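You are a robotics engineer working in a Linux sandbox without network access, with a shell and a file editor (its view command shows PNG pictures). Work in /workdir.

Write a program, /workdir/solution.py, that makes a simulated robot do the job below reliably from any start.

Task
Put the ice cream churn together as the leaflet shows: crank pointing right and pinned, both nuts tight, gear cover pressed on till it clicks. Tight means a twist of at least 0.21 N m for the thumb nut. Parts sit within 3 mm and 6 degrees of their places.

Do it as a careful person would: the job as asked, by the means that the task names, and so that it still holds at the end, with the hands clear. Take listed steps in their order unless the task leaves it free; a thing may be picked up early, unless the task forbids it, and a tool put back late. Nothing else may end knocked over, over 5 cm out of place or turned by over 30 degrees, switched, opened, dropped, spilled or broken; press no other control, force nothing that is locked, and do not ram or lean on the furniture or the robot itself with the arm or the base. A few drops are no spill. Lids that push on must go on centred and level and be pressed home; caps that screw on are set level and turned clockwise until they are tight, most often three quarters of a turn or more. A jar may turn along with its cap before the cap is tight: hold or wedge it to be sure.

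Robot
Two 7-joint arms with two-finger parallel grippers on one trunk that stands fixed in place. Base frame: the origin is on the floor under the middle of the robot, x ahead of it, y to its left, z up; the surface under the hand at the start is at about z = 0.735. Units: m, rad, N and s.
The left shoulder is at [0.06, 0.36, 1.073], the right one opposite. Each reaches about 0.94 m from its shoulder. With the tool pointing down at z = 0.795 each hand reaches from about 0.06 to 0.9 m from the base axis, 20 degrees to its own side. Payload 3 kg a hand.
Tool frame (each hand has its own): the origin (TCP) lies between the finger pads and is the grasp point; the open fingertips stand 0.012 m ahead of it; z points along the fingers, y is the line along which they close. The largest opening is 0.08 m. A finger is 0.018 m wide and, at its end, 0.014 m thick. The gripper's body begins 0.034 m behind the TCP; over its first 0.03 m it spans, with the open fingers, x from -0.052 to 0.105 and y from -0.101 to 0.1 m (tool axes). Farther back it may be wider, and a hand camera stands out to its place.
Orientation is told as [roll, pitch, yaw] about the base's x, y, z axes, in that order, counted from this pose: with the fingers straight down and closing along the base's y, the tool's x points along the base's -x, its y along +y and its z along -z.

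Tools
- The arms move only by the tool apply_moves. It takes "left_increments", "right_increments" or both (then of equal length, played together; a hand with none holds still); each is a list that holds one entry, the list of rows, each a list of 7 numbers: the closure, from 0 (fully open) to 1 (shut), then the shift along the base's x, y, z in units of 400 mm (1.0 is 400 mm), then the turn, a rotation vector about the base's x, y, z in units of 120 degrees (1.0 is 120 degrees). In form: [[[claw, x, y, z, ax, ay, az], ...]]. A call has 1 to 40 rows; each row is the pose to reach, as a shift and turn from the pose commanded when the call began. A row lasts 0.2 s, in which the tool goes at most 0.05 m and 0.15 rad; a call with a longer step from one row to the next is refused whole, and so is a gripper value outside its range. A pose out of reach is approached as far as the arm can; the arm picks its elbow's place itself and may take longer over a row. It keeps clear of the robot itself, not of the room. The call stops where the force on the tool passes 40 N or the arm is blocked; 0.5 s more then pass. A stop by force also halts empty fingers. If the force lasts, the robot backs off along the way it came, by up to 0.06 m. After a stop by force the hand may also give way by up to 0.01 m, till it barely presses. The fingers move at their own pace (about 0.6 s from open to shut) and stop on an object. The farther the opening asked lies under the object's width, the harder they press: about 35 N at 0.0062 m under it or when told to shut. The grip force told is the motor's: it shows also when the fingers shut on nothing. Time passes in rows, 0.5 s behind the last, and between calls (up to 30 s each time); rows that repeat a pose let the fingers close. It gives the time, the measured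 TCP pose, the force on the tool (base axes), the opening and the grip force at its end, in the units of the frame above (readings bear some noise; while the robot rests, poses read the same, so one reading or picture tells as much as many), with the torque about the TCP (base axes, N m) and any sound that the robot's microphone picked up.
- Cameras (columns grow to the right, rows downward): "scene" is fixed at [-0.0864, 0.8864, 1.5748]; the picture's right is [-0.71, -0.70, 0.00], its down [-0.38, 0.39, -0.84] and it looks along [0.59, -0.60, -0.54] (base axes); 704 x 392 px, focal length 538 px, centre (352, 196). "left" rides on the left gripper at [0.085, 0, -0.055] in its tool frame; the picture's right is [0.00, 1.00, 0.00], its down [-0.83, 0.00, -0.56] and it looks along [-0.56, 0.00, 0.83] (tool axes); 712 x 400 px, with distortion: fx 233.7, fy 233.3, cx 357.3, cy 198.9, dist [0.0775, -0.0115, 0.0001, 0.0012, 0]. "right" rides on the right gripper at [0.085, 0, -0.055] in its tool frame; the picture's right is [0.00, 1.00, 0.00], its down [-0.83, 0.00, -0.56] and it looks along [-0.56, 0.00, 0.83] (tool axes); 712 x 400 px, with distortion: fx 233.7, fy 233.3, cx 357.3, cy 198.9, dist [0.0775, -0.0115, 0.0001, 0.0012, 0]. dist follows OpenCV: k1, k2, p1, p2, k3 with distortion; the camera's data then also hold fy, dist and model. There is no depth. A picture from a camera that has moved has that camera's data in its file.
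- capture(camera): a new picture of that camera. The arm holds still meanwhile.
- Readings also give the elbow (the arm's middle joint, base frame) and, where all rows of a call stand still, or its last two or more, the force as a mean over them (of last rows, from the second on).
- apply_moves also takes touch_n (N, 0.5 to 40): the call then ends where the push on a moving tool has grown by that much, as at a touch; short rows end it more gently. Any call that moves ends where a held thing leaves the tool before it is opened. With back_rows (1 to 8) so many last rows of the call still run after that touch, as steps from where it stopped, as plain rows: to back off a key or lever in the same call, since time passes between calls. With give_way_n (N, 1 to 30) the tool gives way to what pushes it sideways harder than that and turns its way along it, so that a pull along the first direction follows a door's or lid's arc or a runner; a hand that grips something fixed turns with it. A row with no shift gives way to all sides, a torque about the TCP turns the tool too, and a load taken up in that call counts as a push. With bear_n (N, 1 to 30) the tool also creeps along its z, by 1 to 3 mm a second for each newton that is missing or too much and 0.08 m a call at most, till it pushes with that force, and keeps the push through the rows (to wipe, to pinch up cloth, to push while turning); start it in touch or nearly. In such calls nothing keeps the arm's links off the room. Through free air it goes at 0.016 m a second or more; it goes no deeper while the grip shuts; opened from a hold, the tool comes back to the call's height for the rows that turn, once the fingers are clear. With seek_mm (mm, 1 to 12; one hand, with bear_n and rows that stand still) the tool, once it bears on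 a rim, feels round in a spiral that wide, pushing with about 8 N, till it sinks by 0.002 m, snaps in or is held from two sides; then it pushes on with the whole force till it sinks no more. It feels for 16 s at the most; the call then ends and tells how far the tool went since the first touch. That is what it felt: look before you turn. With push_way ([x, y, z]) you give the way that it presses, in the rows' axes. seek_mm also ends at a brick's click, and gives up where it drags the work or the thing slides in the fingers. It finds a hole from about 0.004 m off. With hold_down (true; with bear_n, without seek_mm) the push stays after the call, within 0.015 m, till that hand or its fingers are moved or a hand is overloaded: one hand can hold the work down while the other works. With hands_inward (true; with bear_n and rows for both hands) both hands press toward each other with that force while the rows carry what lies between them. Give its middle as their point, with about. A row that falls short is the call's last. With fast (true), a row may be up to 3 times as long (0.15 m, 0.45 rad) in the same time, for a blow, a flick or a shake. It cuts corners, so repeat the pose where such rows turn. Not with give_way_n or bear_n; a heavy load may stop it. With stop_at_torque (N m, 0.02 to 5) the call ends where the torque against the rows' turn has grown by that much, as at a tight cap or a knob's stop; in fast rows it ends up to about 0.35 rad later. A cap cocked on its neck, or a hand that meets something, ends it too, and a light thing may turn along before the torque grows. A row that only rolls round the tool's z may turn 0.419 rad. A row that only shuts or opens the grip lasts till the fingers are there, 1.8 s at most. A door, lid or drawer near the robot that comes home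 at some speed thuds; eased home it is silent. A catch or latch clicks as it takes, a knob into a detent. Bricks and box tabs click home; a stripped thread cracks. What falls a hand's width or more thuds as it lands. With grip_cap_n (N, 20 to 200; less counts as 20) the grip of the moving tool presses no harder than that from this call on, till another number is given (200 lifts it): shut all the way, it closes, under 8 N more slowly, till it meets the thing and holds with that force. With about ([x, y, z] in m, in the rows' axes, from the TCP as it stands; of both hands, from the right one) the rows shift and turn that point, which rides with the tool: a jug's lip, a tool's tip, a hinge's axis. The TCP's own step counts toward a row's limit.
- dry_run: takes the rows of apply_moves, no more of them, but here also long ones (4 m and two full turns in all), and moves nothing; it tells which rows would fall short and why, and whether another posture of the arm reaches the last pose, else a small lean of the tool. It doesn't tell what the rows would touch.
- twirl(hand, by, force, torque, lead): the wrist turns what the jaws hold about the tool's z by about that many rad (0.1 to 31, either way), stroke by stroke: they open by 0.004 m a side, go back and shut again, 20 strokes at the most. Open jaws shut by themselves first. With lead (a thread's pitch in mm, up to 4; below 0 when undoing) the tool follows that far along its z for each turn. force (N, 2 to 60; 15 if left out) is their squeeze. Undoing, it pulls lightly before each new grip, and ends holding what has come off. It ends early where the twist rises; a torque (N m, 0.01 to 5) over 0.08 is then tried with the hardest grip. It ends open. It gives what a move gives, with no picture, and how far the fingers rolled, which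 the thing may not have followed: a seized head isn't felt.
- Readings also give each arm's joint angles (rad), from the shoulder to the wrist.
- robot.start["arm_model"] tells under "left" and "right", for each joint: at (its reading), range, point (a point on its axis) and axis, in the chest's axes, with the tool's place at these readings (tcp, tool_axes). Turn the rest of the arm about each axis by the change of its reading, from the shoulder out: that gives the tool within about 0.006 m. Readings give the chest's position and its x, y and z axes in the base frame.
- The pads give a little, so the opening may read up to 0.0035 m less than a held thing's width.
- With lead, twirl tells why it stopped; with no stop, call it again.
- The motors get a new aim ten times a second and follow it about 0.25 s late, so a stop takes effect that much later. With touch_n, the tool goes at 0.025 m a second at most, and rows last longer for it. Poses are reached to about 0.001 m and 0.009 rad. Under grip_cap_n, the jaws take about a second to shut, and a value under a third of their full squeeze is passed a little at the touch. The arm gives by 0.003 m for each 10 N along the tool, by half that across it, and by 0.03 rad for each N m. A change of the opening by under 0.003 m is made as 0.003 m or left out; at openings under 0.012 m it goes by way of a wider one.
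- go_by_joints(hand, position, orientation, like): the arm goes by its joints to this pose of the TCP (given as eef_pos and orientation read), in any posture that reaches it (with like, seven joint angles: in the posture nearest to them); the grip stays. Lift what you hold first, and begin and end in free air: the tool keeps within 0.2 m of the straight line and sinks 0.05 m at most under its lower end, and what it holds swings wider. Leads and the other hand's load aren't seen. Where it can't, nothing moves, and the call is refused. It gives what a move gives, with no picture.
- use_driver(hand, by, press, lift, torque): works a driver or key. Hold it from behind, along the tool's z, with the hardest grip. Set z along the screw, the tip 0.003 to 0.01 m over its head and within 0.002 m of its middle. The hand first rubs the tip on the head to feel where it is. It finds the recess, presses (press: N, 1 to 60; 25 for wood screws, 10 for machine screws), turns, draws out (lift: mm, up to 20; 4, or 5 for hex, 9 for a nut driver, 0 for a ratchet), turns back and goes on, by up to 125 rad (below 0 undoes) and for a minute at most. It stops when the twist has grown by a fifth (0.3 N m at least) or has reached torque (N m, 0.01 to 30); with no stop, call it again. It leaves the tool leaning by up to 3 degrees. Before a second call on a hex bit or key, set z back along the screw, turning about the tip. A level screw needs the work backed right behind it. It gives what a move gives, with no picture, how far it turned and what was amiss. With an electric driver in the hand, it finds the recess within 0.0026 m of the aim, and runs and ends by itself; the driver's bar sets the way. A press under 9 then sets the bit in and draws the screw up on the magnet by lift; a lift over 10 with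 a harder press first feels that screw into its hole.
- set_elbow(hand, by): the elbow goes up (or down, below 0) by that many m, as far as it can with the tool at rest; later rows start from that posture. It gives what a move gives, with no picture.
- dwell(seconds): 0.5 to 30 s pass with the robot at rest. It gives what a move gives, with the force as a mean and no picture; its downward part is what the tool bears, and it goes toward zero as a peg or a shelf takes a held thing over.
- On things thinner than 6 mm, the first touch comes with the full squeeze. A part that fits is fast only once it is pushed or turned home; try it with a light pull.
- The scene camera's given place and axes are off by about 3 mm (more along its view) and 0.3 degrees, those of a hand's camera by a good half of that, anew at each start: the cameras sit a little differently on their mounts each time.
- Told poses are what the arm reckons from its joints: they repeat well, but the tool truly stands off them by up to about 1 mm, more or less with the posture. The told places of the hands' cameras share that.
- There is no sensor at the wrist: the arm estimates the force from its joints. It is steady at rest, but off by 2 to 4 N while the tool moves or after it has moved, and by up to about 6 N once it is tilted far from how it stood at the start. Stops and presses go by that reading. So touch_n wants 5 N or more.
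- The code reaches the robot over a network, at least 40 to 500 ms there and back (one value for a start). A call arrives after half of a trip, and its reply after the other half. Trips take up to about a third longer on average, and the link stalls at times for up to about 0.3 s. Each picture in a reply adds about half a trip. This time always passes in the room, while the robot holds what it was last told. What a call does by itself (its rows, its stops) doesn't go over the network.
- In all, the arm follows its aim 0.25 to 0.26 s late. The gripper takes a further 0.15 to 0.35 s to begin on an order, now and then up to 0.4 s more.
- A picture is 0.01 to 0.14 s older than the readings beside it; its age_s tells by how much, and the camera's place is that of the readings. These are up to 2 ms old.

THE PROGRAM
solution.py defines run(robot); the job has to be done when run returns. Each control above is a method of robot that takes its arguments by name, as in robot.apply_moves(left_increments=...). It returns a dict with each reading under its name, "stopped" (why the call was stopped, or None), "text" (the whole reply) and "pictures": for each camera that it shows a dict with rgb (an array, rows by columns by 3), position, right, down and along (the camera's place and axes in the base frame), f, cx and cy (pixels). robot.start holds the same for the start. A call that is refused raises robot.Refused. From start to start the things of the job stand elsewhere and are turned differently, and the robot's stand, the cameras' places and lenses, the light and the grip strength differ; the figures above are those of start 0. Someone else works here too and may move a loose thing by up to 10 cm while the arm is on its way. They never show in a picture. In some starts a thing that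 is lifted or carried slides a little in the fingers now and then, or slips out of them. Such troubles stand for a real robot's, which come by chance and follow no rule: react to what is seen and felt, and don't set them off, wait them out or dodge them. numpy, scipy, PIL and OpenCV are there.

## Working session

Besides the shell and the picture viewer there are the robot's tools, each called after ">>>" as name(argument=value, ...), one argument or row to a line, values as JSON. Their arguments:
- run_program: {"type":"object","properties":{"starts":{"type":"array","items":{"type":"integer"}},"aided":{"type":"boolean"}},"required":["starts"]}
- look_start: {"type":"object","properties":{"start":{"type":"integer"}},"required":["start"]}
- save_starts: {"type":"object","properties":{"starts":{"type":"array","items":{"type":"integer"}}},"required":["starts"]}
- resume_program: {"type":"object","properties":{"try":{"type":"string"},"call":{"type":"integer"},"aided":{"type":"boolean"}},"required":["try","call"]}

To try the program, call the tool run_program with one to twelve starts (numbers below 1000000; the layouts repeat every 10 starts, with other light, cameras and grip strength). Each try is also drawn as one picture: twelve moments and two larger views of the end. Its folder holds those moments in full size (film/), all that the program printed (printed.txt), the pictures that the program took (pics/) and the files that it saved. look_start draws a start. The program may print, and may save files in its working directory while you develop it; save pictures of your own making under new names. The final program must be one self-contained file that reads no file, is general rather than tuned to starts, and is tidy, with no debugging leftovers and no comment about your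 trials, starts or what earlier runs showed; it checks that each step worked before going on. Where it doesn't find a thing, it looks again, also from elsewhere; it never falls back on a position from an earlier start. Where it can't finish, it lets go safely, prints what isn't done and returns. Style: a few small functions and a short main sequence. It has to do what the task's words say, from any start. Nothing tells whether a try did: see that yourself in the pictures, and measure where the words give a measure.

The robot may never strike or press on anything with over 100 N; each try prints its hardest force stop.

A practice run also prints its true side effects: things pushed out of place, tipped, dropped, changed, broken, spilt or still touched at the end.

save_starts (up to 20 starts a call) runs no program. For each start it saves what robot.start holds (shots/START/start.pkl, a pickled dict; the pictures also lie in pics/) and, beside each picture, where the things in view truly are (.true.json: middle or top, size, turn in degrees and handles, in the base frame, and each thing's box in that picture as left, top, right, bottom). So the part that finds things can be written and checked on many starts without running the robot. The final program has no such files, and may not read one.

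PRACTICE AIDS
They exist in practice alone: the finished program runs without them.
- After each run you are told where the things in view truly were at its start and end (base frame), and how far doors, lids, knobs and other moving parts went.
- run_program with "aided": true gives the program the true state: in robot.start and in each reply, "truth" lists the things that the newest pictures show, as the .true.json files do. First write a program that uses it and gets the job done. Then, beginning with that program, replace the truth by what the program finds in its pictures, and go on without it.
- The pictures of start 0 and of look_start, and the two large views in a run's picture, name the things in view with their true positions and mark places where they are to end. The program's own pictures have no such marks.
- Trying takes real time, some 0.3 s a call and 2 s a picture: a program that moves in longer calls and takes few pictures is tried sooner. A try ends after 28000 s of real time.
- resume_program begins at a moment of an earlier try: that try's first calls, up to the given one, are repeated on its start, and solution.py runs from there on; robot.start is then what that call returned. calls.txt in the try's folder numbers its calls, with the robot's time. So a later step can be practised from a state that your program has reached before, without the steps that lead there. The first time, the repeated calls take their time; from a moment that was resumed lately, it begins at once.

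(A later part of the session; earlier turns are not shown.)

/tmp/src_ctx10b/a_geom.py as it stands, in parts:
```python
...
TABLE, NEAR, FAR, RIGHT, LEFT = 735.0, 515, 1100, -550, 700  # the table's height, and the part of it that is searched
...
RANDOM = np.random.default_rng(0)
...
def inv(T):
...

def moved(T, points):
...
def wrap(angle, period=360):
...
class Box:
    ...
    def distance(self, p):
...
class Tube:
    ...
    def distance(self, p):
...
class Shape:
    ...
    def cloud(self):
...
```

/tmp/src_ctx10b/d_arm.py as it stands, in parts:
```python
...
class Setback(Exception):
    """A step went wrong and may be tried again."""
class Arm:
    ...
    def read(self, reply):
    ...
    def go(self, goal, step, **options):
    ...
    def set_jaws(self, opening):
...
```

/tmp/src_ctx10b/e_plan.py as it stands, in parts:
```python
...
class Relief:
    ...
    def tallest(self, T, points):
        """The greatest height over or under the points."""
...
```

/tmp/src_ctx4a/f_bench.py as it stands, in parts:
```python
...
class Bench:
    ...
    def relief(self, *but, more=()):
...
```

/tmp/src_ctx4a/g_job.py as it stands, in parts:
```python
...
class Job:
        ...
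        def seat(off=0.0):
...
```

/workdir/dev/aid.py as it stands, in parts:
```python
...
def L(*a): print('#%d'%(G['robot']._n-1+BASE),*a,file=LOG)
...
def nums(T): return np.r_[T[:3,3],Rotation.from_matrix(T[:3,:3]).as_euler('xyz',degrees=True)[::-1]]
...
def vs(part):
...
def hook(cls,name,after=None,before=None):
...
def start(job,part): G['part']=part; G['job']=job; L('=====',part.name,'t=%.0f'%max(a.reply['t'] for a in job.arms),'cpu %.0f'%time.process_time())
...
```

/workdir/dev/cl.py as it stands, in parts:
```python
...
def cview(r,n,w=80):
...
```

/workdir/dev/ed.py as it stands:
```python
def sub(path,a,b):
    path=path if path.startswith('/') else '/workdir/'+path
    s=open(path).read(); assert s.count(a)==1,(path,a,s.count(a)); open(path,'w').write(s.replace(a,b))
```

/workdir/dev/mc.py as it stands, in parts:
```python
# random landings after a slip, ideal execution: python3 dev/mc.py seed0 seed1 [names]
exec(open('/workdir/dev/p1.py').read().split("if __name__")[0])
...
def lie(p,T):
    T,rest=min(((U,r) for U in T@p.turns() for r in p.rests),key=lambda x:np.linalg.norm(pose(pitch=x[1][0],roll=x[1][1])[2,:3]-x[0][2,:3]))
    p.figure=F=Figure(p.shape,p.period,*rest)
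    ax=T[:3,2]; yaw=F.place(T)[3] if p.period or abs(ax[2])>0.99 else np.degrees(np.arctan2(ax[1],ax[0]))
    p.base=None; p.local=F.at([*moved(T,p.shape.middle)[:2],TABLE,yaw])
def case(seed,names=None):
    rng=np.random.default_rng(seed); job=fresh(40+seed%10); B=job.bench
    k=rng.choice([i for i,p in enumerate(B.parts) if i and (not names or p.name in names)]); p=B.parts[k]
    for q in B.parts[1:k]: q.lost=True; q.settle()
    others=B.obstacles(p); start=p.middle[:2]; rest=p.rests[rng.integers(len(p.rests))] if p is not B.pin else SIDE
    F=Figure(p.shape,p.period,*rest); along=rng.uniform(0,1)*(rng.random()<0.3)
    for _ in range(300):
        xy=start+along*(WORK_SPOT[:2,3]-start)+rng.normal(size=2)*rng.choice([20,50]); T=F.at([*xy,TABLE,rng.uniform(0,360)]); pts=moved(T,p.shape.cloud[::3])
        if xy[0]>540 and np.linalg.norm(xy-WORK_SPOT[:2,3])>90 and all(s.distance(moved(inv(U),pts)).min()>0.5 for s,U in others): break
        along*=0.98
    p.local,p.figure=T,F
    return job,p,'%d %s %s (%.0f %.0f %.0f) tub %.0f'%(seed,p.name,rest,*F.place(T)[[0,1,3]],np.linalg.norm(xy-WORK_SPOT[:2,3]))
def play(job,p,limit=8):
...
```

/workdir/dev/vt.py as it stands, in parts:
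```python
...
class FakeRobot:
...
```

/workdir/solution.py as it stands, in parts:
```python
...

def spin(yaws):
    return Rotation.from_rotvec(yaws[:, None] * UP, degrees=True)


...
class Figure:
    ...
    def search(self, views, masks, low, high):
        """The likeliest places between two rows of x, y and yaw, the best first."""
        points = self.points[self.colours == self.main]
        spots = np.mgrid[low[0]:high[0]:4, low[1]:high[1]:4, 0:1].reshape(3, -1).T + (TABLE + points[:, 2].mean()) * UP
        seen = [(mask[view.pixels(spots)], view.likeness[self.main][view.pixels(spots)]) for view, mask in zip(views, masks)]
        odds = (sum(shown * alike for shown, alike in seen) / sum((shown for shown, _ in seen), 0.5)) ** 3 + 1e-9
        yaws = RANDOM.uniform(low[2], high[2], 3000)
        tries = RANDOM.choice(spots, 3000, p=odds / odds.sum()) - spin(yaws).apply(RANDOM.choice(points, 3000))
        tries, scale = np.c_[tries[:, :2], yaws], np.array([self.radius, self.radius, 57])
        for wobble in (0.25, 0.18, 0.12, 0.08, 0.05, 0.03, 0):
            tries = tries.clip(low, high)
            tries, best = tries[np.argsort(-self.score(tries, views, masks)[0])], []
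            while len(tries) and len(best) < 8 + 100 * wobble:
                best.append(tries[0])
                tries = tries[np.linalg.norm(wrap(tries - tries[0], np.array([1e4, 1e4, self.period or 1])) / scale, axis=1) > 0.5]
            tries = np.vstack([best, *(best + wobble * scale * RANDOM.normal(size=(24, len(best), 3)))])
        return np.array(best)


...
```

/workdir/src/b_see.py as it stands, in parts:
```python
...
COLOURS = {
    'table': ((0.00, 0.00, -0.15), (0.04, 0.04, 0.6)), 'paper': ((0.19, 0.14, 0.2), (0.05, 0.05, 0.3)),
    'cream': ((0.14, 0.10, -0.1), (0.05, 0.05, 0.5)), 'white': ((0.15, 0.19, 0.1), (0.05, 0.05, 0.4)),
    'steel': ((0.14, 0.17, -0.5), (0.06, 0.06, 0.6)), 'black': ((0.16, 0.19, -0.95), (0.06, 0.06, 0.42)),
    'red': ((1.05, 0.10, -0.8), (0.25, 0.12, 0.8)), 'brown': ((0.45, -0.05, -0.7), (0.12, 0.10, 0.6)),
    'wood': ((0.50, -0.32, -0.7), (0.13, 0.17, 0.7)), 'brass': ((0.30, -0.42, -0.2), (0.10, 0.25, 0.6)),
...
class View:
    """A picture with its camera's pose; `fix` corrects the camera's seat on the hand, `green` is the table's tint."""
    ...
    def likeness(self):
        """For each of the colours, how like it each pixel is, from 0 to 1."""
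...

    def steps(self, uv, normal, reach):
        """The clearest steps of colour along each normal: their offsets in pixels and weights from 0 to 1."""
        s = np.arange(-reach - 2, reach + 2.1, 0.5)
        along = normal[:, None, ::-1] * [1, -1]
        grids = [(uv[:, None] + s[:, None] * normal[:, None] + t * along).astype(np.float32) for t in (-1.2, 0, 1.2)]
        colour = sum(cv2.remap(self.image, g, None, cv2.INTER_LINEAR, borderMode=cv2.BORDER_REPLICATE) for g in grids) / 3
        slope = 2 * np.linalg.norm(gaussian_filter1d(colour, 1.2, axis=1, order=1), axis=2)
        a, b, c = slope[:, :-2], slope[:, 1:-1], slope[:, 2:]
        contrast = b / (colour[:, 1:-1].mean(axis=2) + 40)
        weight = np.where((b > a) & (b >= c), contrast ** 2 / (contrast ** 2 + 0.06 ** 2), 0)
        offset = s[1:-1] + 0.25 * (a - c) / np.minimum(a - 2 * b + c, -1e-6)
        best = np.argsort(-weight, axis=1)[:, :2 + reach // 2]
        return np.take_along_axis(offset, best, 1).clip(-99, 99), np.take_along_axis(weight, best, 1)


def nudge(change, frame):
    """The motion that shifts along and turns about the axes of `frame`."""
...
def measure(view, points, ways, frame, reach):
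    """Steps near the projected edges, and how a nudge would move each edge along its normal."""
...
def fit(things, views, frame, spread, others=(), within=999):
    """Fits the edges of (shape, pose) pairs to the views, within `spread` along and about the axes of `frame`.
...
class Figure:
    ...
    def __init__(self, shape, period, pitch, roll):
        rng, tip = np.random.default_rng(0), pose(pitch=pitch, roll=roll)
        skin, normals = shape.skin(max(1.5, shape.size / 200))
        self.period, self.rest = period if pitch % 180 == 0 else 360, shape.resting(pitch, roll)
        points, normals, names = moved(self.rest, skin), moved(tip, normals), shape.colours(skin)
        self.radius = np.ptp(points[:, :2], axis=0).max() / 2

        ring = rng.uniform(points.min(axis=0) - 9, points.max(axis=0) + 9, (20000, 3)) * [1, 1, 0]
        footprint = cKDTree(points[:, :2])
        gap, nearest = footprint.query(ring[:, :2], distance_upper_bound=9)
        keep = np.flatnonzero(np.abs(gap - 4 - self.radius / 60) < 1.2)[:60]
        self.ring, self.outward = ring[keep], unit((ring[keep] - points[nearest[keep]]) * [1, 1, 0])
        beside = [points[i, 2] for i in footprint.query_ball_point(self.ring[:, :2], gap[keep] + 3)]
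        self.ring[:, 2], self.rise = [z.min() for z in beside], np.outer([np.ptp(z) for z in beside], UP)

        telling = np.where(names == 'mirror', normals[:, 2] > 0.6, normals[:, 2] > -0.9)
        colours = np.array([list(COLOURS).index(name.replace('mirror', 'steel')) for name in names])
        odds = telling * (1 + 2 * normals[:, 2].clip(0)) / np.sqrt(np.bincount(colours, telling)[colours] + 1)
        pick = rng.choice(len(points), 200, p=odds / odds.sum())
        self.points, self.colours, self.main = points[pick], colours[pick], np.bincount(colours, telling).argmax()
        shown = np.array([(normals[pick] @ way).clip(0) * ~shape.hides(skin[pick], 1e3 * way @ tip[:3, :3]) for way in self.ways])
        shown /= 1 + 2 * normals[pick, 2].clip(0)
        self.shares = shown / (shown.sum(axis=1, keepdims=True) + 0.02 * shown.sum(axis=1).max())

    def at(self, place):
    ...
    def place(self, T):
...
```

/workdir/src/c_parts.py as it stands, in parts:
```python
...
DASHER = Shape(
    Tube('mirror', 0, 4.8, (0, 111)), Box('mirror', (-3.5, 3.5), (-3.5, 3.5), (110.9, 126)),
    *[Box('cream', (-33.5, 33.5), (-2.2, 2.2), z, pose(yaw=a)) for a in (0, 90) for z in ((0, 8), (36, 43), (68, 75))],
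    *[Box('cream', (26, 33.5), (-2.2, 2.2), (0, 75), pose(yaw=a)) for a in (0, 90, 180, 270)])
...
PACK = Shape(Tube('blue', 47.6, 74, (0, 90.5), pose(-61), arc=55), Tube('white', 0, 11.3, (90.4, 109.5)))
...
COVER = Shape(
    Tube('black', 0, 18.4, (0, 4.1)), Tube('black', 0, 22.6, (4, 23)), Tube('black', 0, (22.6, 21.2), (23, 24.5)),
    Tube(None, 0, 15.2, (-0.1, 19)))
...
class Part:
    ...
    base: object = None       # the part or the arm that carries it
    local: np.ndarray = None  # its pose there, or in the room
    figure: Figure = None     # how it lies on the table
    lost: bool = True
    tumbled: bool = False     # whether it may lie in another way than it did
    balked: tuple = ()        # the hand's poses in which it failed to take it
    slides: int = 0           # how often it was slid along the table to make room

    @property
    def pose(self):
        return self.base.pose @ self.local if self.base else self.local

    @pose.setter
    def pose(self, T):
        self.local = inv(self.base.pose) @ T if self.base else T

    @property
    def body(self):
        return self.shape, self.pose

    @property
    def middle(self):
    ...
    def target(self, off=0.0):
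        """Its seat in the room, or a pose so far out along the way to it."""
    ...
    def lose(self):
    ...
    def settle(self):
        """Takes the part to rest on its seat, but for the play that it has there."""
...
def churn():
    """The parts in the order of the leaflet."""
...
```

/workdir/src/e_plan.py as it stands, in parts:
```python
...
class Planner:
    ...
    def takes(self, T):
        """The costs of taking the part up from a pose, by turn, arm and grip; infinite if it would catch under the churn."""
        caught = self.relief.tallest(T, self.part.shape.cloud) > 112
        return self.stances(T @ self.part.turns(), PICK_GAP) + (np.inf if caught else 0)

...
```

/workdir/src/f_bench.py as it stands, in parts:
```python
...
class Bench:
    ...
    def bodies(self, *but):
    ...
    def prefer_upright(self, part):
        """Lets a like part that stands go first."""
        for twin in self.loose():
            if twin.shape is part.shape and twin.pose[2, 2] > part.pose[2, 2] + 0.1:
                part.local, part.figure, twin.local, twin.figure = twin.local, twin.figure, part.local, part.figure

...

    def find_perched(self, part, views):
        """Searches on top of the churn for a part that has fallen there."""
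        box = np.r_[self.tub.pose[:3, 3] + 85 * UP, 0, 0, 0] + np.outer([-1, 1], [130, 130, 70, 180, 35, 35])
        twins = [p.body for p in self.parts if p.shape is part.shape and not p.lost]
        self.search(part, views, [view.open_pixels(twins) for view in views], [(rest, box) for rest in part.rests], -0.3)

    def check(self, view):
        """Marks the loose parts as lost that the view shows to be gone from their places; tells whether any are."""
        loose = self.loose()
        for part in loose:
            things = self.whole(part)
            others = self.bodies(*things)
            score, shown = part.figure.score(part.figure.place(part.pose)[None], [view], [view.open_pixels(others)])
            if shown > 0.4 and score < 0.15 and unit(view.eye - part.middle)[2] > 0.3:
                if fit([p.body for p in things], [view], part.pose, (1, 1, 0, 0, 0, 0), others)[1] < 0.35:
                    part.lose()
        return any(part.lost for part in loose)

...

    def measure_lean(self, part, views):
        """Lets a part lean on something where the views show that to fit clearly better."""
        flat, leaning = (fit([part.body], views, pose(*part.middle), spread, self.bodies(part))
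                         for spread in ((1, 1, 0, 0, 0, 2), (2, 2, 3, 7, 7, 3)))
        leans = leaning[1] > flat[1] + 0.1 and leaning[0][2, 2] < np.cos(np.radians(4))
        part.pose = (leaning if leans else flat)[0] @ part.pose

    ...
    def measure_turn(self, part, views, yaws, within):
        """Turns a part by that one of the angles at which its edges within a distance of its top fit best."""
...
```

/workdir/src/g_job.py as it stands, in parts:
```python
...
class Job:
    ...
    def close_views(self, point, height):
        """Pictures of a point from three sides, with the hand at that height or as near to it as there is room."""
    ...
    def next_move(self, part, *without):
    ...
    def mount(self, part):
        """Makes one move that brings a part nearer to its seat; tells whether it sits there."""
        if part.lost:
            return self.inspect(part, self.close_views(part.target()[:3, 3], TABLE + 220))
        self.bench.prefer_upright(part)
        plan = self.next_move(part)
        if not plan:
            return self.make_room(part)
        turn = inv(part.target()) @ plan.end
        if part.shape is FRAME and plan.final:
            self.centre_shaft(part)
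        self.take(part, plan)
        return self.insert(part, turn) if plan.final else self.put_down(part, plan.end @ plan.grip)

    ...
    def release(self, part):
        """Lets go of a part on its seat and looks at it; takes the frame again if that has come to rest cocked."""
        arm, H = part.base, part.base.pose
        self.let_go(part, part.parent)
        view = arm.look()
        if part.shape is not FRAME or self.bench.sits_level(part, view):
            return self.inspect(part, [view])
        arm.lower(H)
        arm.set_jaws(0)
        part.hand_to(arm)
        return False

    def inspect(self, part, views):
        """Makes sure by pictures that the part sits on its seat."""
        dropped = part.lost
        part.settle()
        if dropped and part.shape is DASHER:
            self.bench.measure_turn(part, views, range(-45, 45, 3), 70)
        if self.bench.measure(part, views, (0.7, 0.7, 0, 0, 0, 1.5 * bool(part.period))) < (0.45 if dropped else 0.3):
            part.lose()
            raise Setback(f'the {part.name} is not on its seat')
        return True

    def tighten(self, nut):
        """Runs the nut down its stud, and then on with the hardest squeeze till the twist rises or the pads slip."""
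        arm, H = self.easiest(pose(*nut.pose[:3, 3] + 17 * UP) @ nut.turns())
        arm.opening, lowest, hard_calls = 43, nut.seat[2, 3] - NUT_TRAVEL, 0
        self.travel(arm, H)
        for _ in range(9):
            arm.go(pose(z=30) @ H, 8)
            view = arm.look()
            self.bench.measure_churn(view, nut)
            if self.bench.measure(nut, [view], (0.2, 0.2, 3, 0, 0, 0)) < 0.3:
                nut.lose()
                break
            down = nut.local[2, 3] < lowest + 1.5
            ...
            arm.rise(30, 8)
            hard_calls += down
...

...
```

View /tmp/m.png

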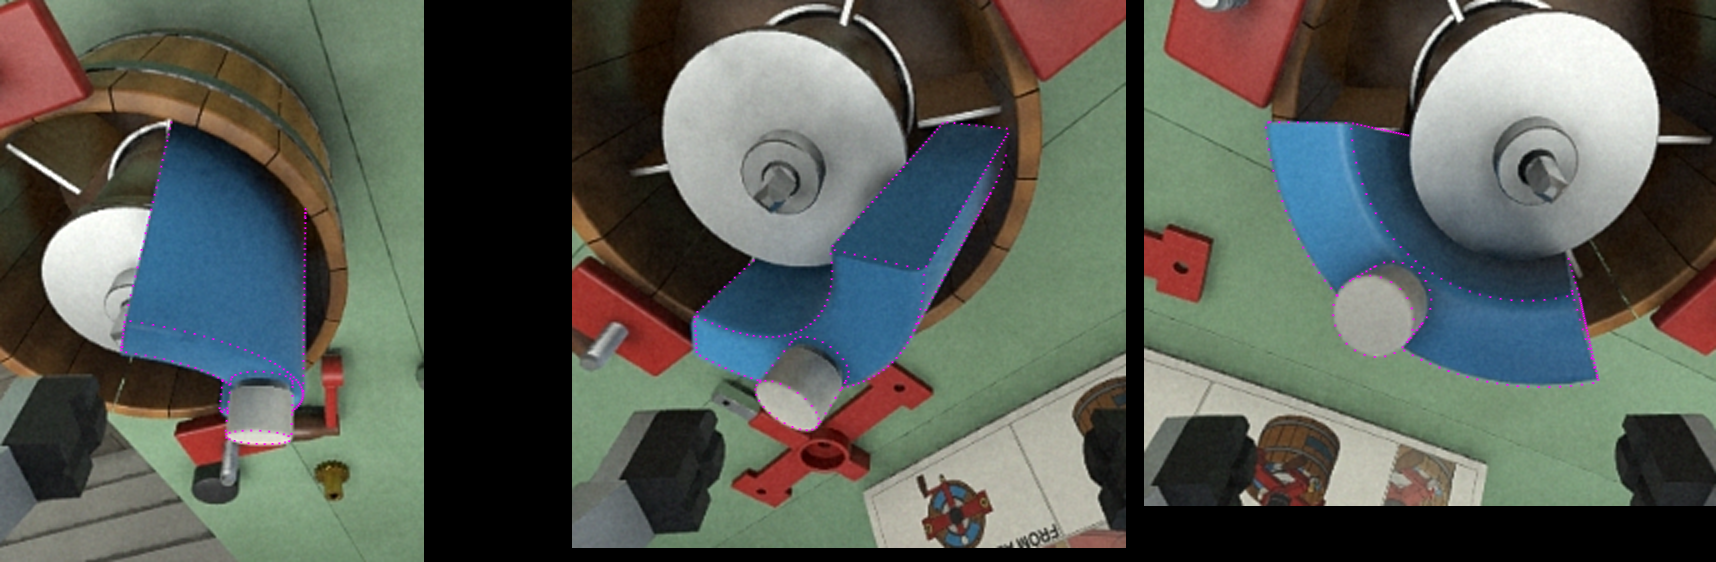

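```bash
cd /workdir; export OMP_NUM_THREADS=1 OPENBLAS_NUM_THREADS=1; cat > /tmp/pc.py <<'EOF'
def depths(self, things):
    """For each pixel, how far off the nearest of the (shape, pose) pairs is."""
    points = np.vstack([moved(T, shape.cloud) for shape, T in [*self.screens, *things]])
    found = np.full(self.image.shape[:2], 1e4, np.float32)
    np.minimum.at(found, self.pixels(points), np.linalg.norm(points - self.eye, axis=1))
    found[[0, -1]] = found[:, [0, -1]] = 0
    return cv2.erode(found, np.ones((5, 5)))
View.depths=depths
def likely_poses(shape, views, near, others):
    """Poses near a given one in which a shape would cover the most of its colours in the views, the best first."""
    skin, normals = shape.skin(max(1.5, shape.size / 200))
    pick = RANDOM.choice(len(skin), 150)
    points, normals = skin[pick] - shape.middle, normals[pick]
    colours = [list(COLOURS).index(name.replace('mirror', 'steel')) for name in shape.colours(skin[pick])]
    scale, depths = np.repeat([shape.size / 4, 30], 3), [view.depths(others) for view in views]
    def score(tries):
        turns = Rotation.from_rotvec(tries[:, 3:], degrees=True).inv().as_matrix() @ near[:3, :3].T
        p, n, total = moved(near, shape.middle + tries[:, None, :3]) + points @ turns, normals @ turns, 0
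        for view, depth in zip(views, depths):
            pixels, far = view.pixels(p), np.linalg.norm(view.eye - p, axis=-1)
            areas = (n * (view.eye - p)).sum(axis=-1).clip(0) / far ** 3 * (far < depth[pixels] + 3)
            total += (areas * (view.likeness[(colours, *pixels)] - THR)).sum(axis=1)
        return total
    tries = RANDOM.normal(size=(8000, 6)) * np.repeat([40, 3000 / shape.size], 3) * np.linspace(0.2, 1.2, 8000)[:, None]
    for wobble in (0.5, 0.4, 0.3, 0.25, 0.2, 0.15, 0.1, 0.07, 0):
        tries, best = tries[np.argsort(-score(tries))], []
        while len(tries) and len(best) < 16 + 60 * wobble:
            best.append(tries[0])
            tries = tries[np.linalg.norm((tries - tries[0]) / scale, axis=1) > 0.4]
        tries = np.vstack([best, *(best + wobble * scale * RANDOM.normal(size=(30, len(best), 6)))])
    return [nudge(change, near @ pose(*shape.middle)) @ near for change in best], score(np.array(best))
EOF
cat > /tmp/a.py <<'EOF'
exec(open('/workdir/dev/cl.py').read()); exec(open('/tmp/pc.py').read())
views=[cview('052_start103',n) for n in (205,209,213)]
B=Bench(); B.tub.local,B.tub.lost=pose(726,79,735,-3),False
for p in B.parts[1:4]: p.settle()
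p=B.parts[4]; best=(0,0)
for THR in (0.2,0.2,0.35,0.35,0.5,0.5):
  t=time.time(); Ts,sc=likely_poses(PACK,views,p.target(52),B.bodies()); out=[]
  for T,s in zip(Ts,sc):
    x=nums(T); qs=[]
    for w in (6,3):
        m,q=fit([(PACK,T)],views,pose(*moved(T,PACK.middle)),[w]*3+[w]*3,B.bodies()); T=m@T; qs.append(float(round(q,2)))
    out.append(qs[-1])
  print(THR,'%.1f'%(time.time()-t),out,nums(Ts[0]))
EOF
python /tmp/a.py
```

```text
0.2 5.9 [0.18, 0.19, 0.2, 0.18, 0.22, 0.16, 0.17, 0.17, 0.18, 0.18, 0.2, 0.17, 0.21, 0.22, 0.26, 0.26] [721.   37.5 902.4 -12.5  -1.2 -21.4]
0.2 3.7 [0.21, 0.27, 0.67, 0.24, 0.21, 0.21, 0.28, 0.24, 0.21, 0.26, 0.24, 0.21, 0.23, 0.24, 0.2, 0.26] [781.9  25.7 876.6  -4.3 -40.1 -87.8]
0.35 4.2 [0.67, 0.67, 0.26, 0.38, 0.67, 0.28, 0.3, 0.31, 0.35, 0.31, 0.67, 0.46, 0.3, 0.35, 0.27, 0.26] [788.3  75.1 812.9  -6.7  -9.9  15. ]
0.35 4.4 [0.67, 0.25, 0.24, 0.22, 0.23, 0.67, 0.22, 0.2, 0.19, 0.23, 0.24, 0.23, 0.26, 0.21, 0.29, 0.23] [784.7  96.9 823.3  -8.2  -7.   31.7]
0.5 4.2 [0.29, 0.67, 0.3, 0.67, 0.31, 0.67, 0.67, 0.67, 0.67, 0.34, 0.29, 0.29, 0.33, 0.28, 0.28, 0.25] [792.5  93.9 838.9   7.7 -29.4  24.3]
0.5 4.2 [0.67, 0.24, 0.25, 0.67, 0.67, 0.32, 0.21, 0.22, 0.26, 0.28, 0.34, 0.27, 0.64, 0.67, 0.32, 0.23] [786.6  89.1 814.1  -7.  -11.3  23.1]
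```

```bash
cd /workdir; export OMP_NUM_THREADS=1 OPENBLAS_NUM_THREADS=1; cp /tmp/src_ctx10b/b_see.py /tmp/src_ctx10b/f_bench.py src/; cat > /tmp/e.py <<'EOF'
exec(open('/workdir/dev/ed.py').read())
sub('dev/mc.py','F.place(T)[3] if','F.place(T)[2] if'); sub('dev/mc.py','F.at([*moved(T,p.shape.middle)[:2],TABLE,yaw])','F.at([*moved(T,p.shape.middle)[:2],yaw])')
sub('dev/mc.py','F.at([*xy,TABLE,rng.uniform(0,360)])','F.at([*xy,rng.uniform(0,360)])'); sub('dev/mc.py','*F.place(T)[[0,1,3]],','*F.place(T),')
b='src/b_see.py'
sub(b,'''    def steps(self, uv, normal, reach):''','''    def depths(self, things):
        """For each pixel, how far off the nearest of the (shape, pose) pairs is."""
        points = np.vstack([moved(T, shape.cloud) for shape, T in [*self.screens, *things]])
        found = np.full(self.image.shape[:2], 1e4, np.float32)
        np.minimum.at(found, self.pixels(points), np.linalg.norm(points - self.eye, axis=1))
        found[[0, -1]] = found[:, [0, -1]] = 0
        return cv2.erode(found, np.ones((5, 5)))

    def steps(self, uv, normal, reach):''')
sub(b,'''def spin(yaws):''','''def colour_numbers(names):
    return np.array([list(COLOURS).index(name.replace('mirror', 'steel')) for name in names])


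def climb(tries, score, scale, keep, low=-np.inf, high=np.inf, periods=1e4):
    """Varies the best rows that are unlike each other, ever less; gives so many of them, the best first."""
    for wobble in (0.25, 0.18, 0.12, 0.08, 0.05, 0.03, 0):
        tries = tries.clip(low, high)
        tries, best = tries[np.argsort(-score(tries))], []
        while len(tries) and len(best) < keep + 100 * wobble:
            best.append(tries[0])
            tries = tries[np.linalg.norm(wrap(tries - tries[0], periods) / scale, axis=1) > 0.5]
        tries = np.vstack([best, *(best + wobble * scale * RANDOM.normal(size=(24, *np.shape(best))))])
    return np.array(best)


def likely_poses(shape, near, views, others):
    """Poses near a given one, at any tilt, in which a shape would cover the most of its colours in the views."""
    skin, normals = shape.skin(max(1.5, shape.size / 200))
    pick, frame = RANDOM.choice(len(skin), 150), near @ pose(*shape.middle)
    colours, depths = colour_numbers(shape.colours(skin[pick])), [view.depths(others) for view in views]

    def score(changes):
        turns, total = Rotation.from_rotvec(-changes[:, 3:], degrees=True).as_matrix() @ near[:3, :3].T, 0
        points, facing = moved(frame, changes[:, None, :3]) + (skin[pick] - shape.middle) @ turns, normals[pick] @ turns
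        for view, depth in zip(views, depths):
            pixels, far = view.pixels(points), np.linalg.norm(view.eye - points, axis=-1)
            areas = (facing * (view.eye - points)).sum(axis=-1).clip(0) / far ** 3 * (far < depth[pixels] + 3)
            total += (areas * (view.likeness[(colours, *pixels)] - 0.5)).sum(axis=1)
        return total

    tries = RANDOM.normal(size=(8000, 6)) * np.repeat([40, 3000 / shape.size], 3) * np.linspace(0.2, 1.2, 8000)[:, None]
    return [nudge(change, frame) @ near for change in climb(tries, score, np.repeat([shape.size / 4, 35], 3), 20)]


def spin(yaws):''')
sub(b,'''        colours = np.array([list(COLOURS).index(name.replace('mirror', 'steel')) for name in names])
''','''        colours = colour_numbers(names)
''')
s=open(b).read(); a=s.index('        tries, scale = np.c_[tries[:, :2], yaws]')
s=s[:a]+'''        scale, periods = np.array([self.radius, self.radius, 57]), np.array([1e4, 1e4, self.period or 1])
        return climb(np.c_[tries[:, :2], yaws], lambda rows: self.score(rows, views, masks)[0], scale, 8, low, high, periods)
'''
open(b,'w').write(s)
f='src/f_bench.py'
sub(f,'''    def check(self, view):''','''    def find_perched(self, part, views):
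        """Searches round its seat for a part that has fallen onto the churn."""
        others, found = self.bodies(part), []
        for T in likely_poses(part.shape, part.target(np.linalg.norm(part.entry) / 2), views, others):
            for spread in (6, 3):
                motion, quality = fit([(part.shape, T)], views, pose(*moved(T, part.shape.middle)), [spread] * 6, others)
                T = motion @ T
            found.append((quality, T))
        quality, T = max(found, key=itemgetter(0))
        if quality > 0.45:
            part.pose, part.lost = T, False

    def check(self, view):''')
sub(f,'''            if twin.shape is part.shape and twin.pose[2, 2] > part.pose[2, 2] + 0.1:''','''            if twin.shape is part.shape and twin.pose[2, 2] > part.pose[2, 2] + 0.1 and not part.perched:''')
sub('src/c_parts.py','''    @property
    def droop(self):''','''    @property
    def perched(self):
        return moved(self.pose, self.shape.cloud)[:, 2].min() > TABLE + 10

    @property
    def droop(self):''')
sub('src/e_plan.py','''        caught = self.relief.tallest(T, self.part.shape.cloud) > 112
''','''        caught = self.relief.tallest(T, self.part.shape.cloud) > 112 and not self.part.perched
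''')
g='src/g_job.py'
sub(g,'''            return self.inspect(part, self.close_views(part.target()[:3, 3], TABLE + 220))
''','''            return self.search_seat(part)
''')
sub(g,'''            return self.inspect(part, [view])
''','''            if not self.bench.is_seated(part, [view]):
                raise Setback(f'the {part.name} is not on its seat')
            return True
''')
s=open(g).read(); a=s.index('    def inspect('); z=s.index('    def tighten(')
s=s[:a]+'''    def search_seat(self, part):
        """Looks on the churn for a part that isn't on the table; tells whether it has dropped into its seat."""
        views = self.close_views(part.target()[:3, 3], TABLE + 220)
        if part.shape is not COVER and self.bench.is_seated(part, views):  # the cover wouldn't have clicked
            return True
        self.bench.find_perched(part, views)
        if part.lost:
            raise Setback(f'the {part.name} is nowhere to be seen')

'''+s[z:]
open(g,'w').write(s)
sub(f,'''    def measure_lean(self, part, views):''','''    def is_seated(self, part, views):
        """Whether the views show a part on its seat; it is lost if they don't."""
        dropped = part.lost
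        part.settle()
        if dropped and part.shape is DASHER:
            self.measure_turn(part, views, range(-45, 45, 3), 70)
        if self.measure(part, views, (0.7, 0.7, 0, 0, 0, 1.5 * bool(part.period))) < (0.45 if dropped else 0.3):
            part.lose()
        return part.mounted

    def measure_lean(self, part, views):''')
EOF
python /tmp/e.py; cat > /tmp/a.py <<'EOF'
exec(open('/workdir/dev/cl.py').read())
views=[cview('052_start103',n) for n in (205,209,213)]
B=Bench(); B.tub.local,B.tub.lost=pose(726,79,735,-3),False
for p in B.parts[1:4]: p.settle()
p=B.parts[4]
for k in range(6):
    p.lost=True; t=time.time(); B.find_perched(p,views); print(p.lost,'%.1f'%(time.time()-t),nums(p.pose))
class Q: start=dict(FakeRobot(3).start)
job=Job(Q); job.bench=B
plan=job.next_move(p); print(plan.final,plan.arm.side,nums(p.pose@plan.grip),nums(plan.end@plan.grip))
for q in B.parts[6:]:
    for r in B.parts[4:B.parts.index(q)]: r.lost=True; r.local=None; r.settle() if r.name!='pack' else 0
    B.find_perched(q,views); print(q.name,q.lost)
EOF
python /tmp/a.py
```

```text
False 8.8 [785.9  86.2 811.8  -6.6  -8.5  22.4]
False 5.6 [785.9  86.3 811.8  -6.6  -8.5  22.4]
False 5.4 [785.9  86.2 811.8  -6.6  -8.5  22.4]
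False 5.7 [785.9  86.2 811.8  -6.6  -8.5  22.4]
False 5.9 [785.9  86.2 811.8  -6.6  -8.5  22.4]
False 5.8 [785.9  86.2 811.8  -6.6  -8.5  22.4]
True left [766.9  48.5 906.9  -8.9 -14.   22.8] [786.6  75.8 853.   -3.   -6.   -0. ]
frame True
nut False
nut True
gear False
cover True
crank True
pin True
```

```bash
cd /workdir; export OMP_NUM_THREADS=1 OPENBLAS_NUM_THREADS=1; cat > /tmp/e.py <<'EOF'
exec(open('/workdir/dev/ed.py').read())
sub('src/f_bench.py','''            found.append((quality, T))
        quality, T = max(found, key=itemgetter(0))
''','''            points = moved(T, part.shape.cloud[::9])
            sunk = np.min([shape.distance(moved(inv(U), points)) for shape, U in others], axis=0) < 0.5
            found.append((quality * (sunk.mean() < 0.35), T))
        quality, T = max(found, key=itemgetter(0))
''')
EOF
python /tmp/e.py; cat >> dev/aid.py <<'EOF'
hook(Bench,'find_perched',lambda s,r,b,p,v:L('find PERCHED',p.name,'LOST' if p.lost else f(nums(inv(p.target())@p.pose))+' '+vs(p)))
hook(Bench,'is_seated',lambda s,r,b,p,v:L('find SEATED',p.name,r,vs(p)) if b or not r else 0,lambda s,p,v:p.lost)
def stage_perch(robot,p=0.7,first=None):
    seed=int(robot.start['pictures']['scene']['rgb'].sum())%100003; rng=np.random.default_rng(seed); old=Job.hover; done=set()
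    first=rng.choice([1,2,3,4,6,6,7,9,10,11]) if first is None else first
    def hover(s,part,place):
        view=old(s,part,place); i=s.bench.parts.index(part); arm=part.base
        if part not in done and (i==first or i>first and rng.random()<p):
            off=pose(*rng.normal(size=2)*5,0,*rng.normal(size=3)*5); C=pose(*arm.aim[:3,3])
            arm.go(C@off@inv(C)@pose(z=-rng.uniform(0,12))@arm.aim,4)
            arm.opening=min(80,arm.width+10); arm.play([arm.aim]*3); L('STAGED PERCH',part.name,f(nums(off))); arm.set_jaws(0); done.add(part)
            raise Setback('staged %d'%i)
        done.add(part)
        return view
    Job.hover=hover
EOF
bash dev/mk.sh <<'EOF'
_run=run
def run(robot):
    G['limit']=3; stage_perch(robot,0.8); _run(robot)
EOF
python -c "import solution"; rm -f log.txt
```

```text
(no output)
```

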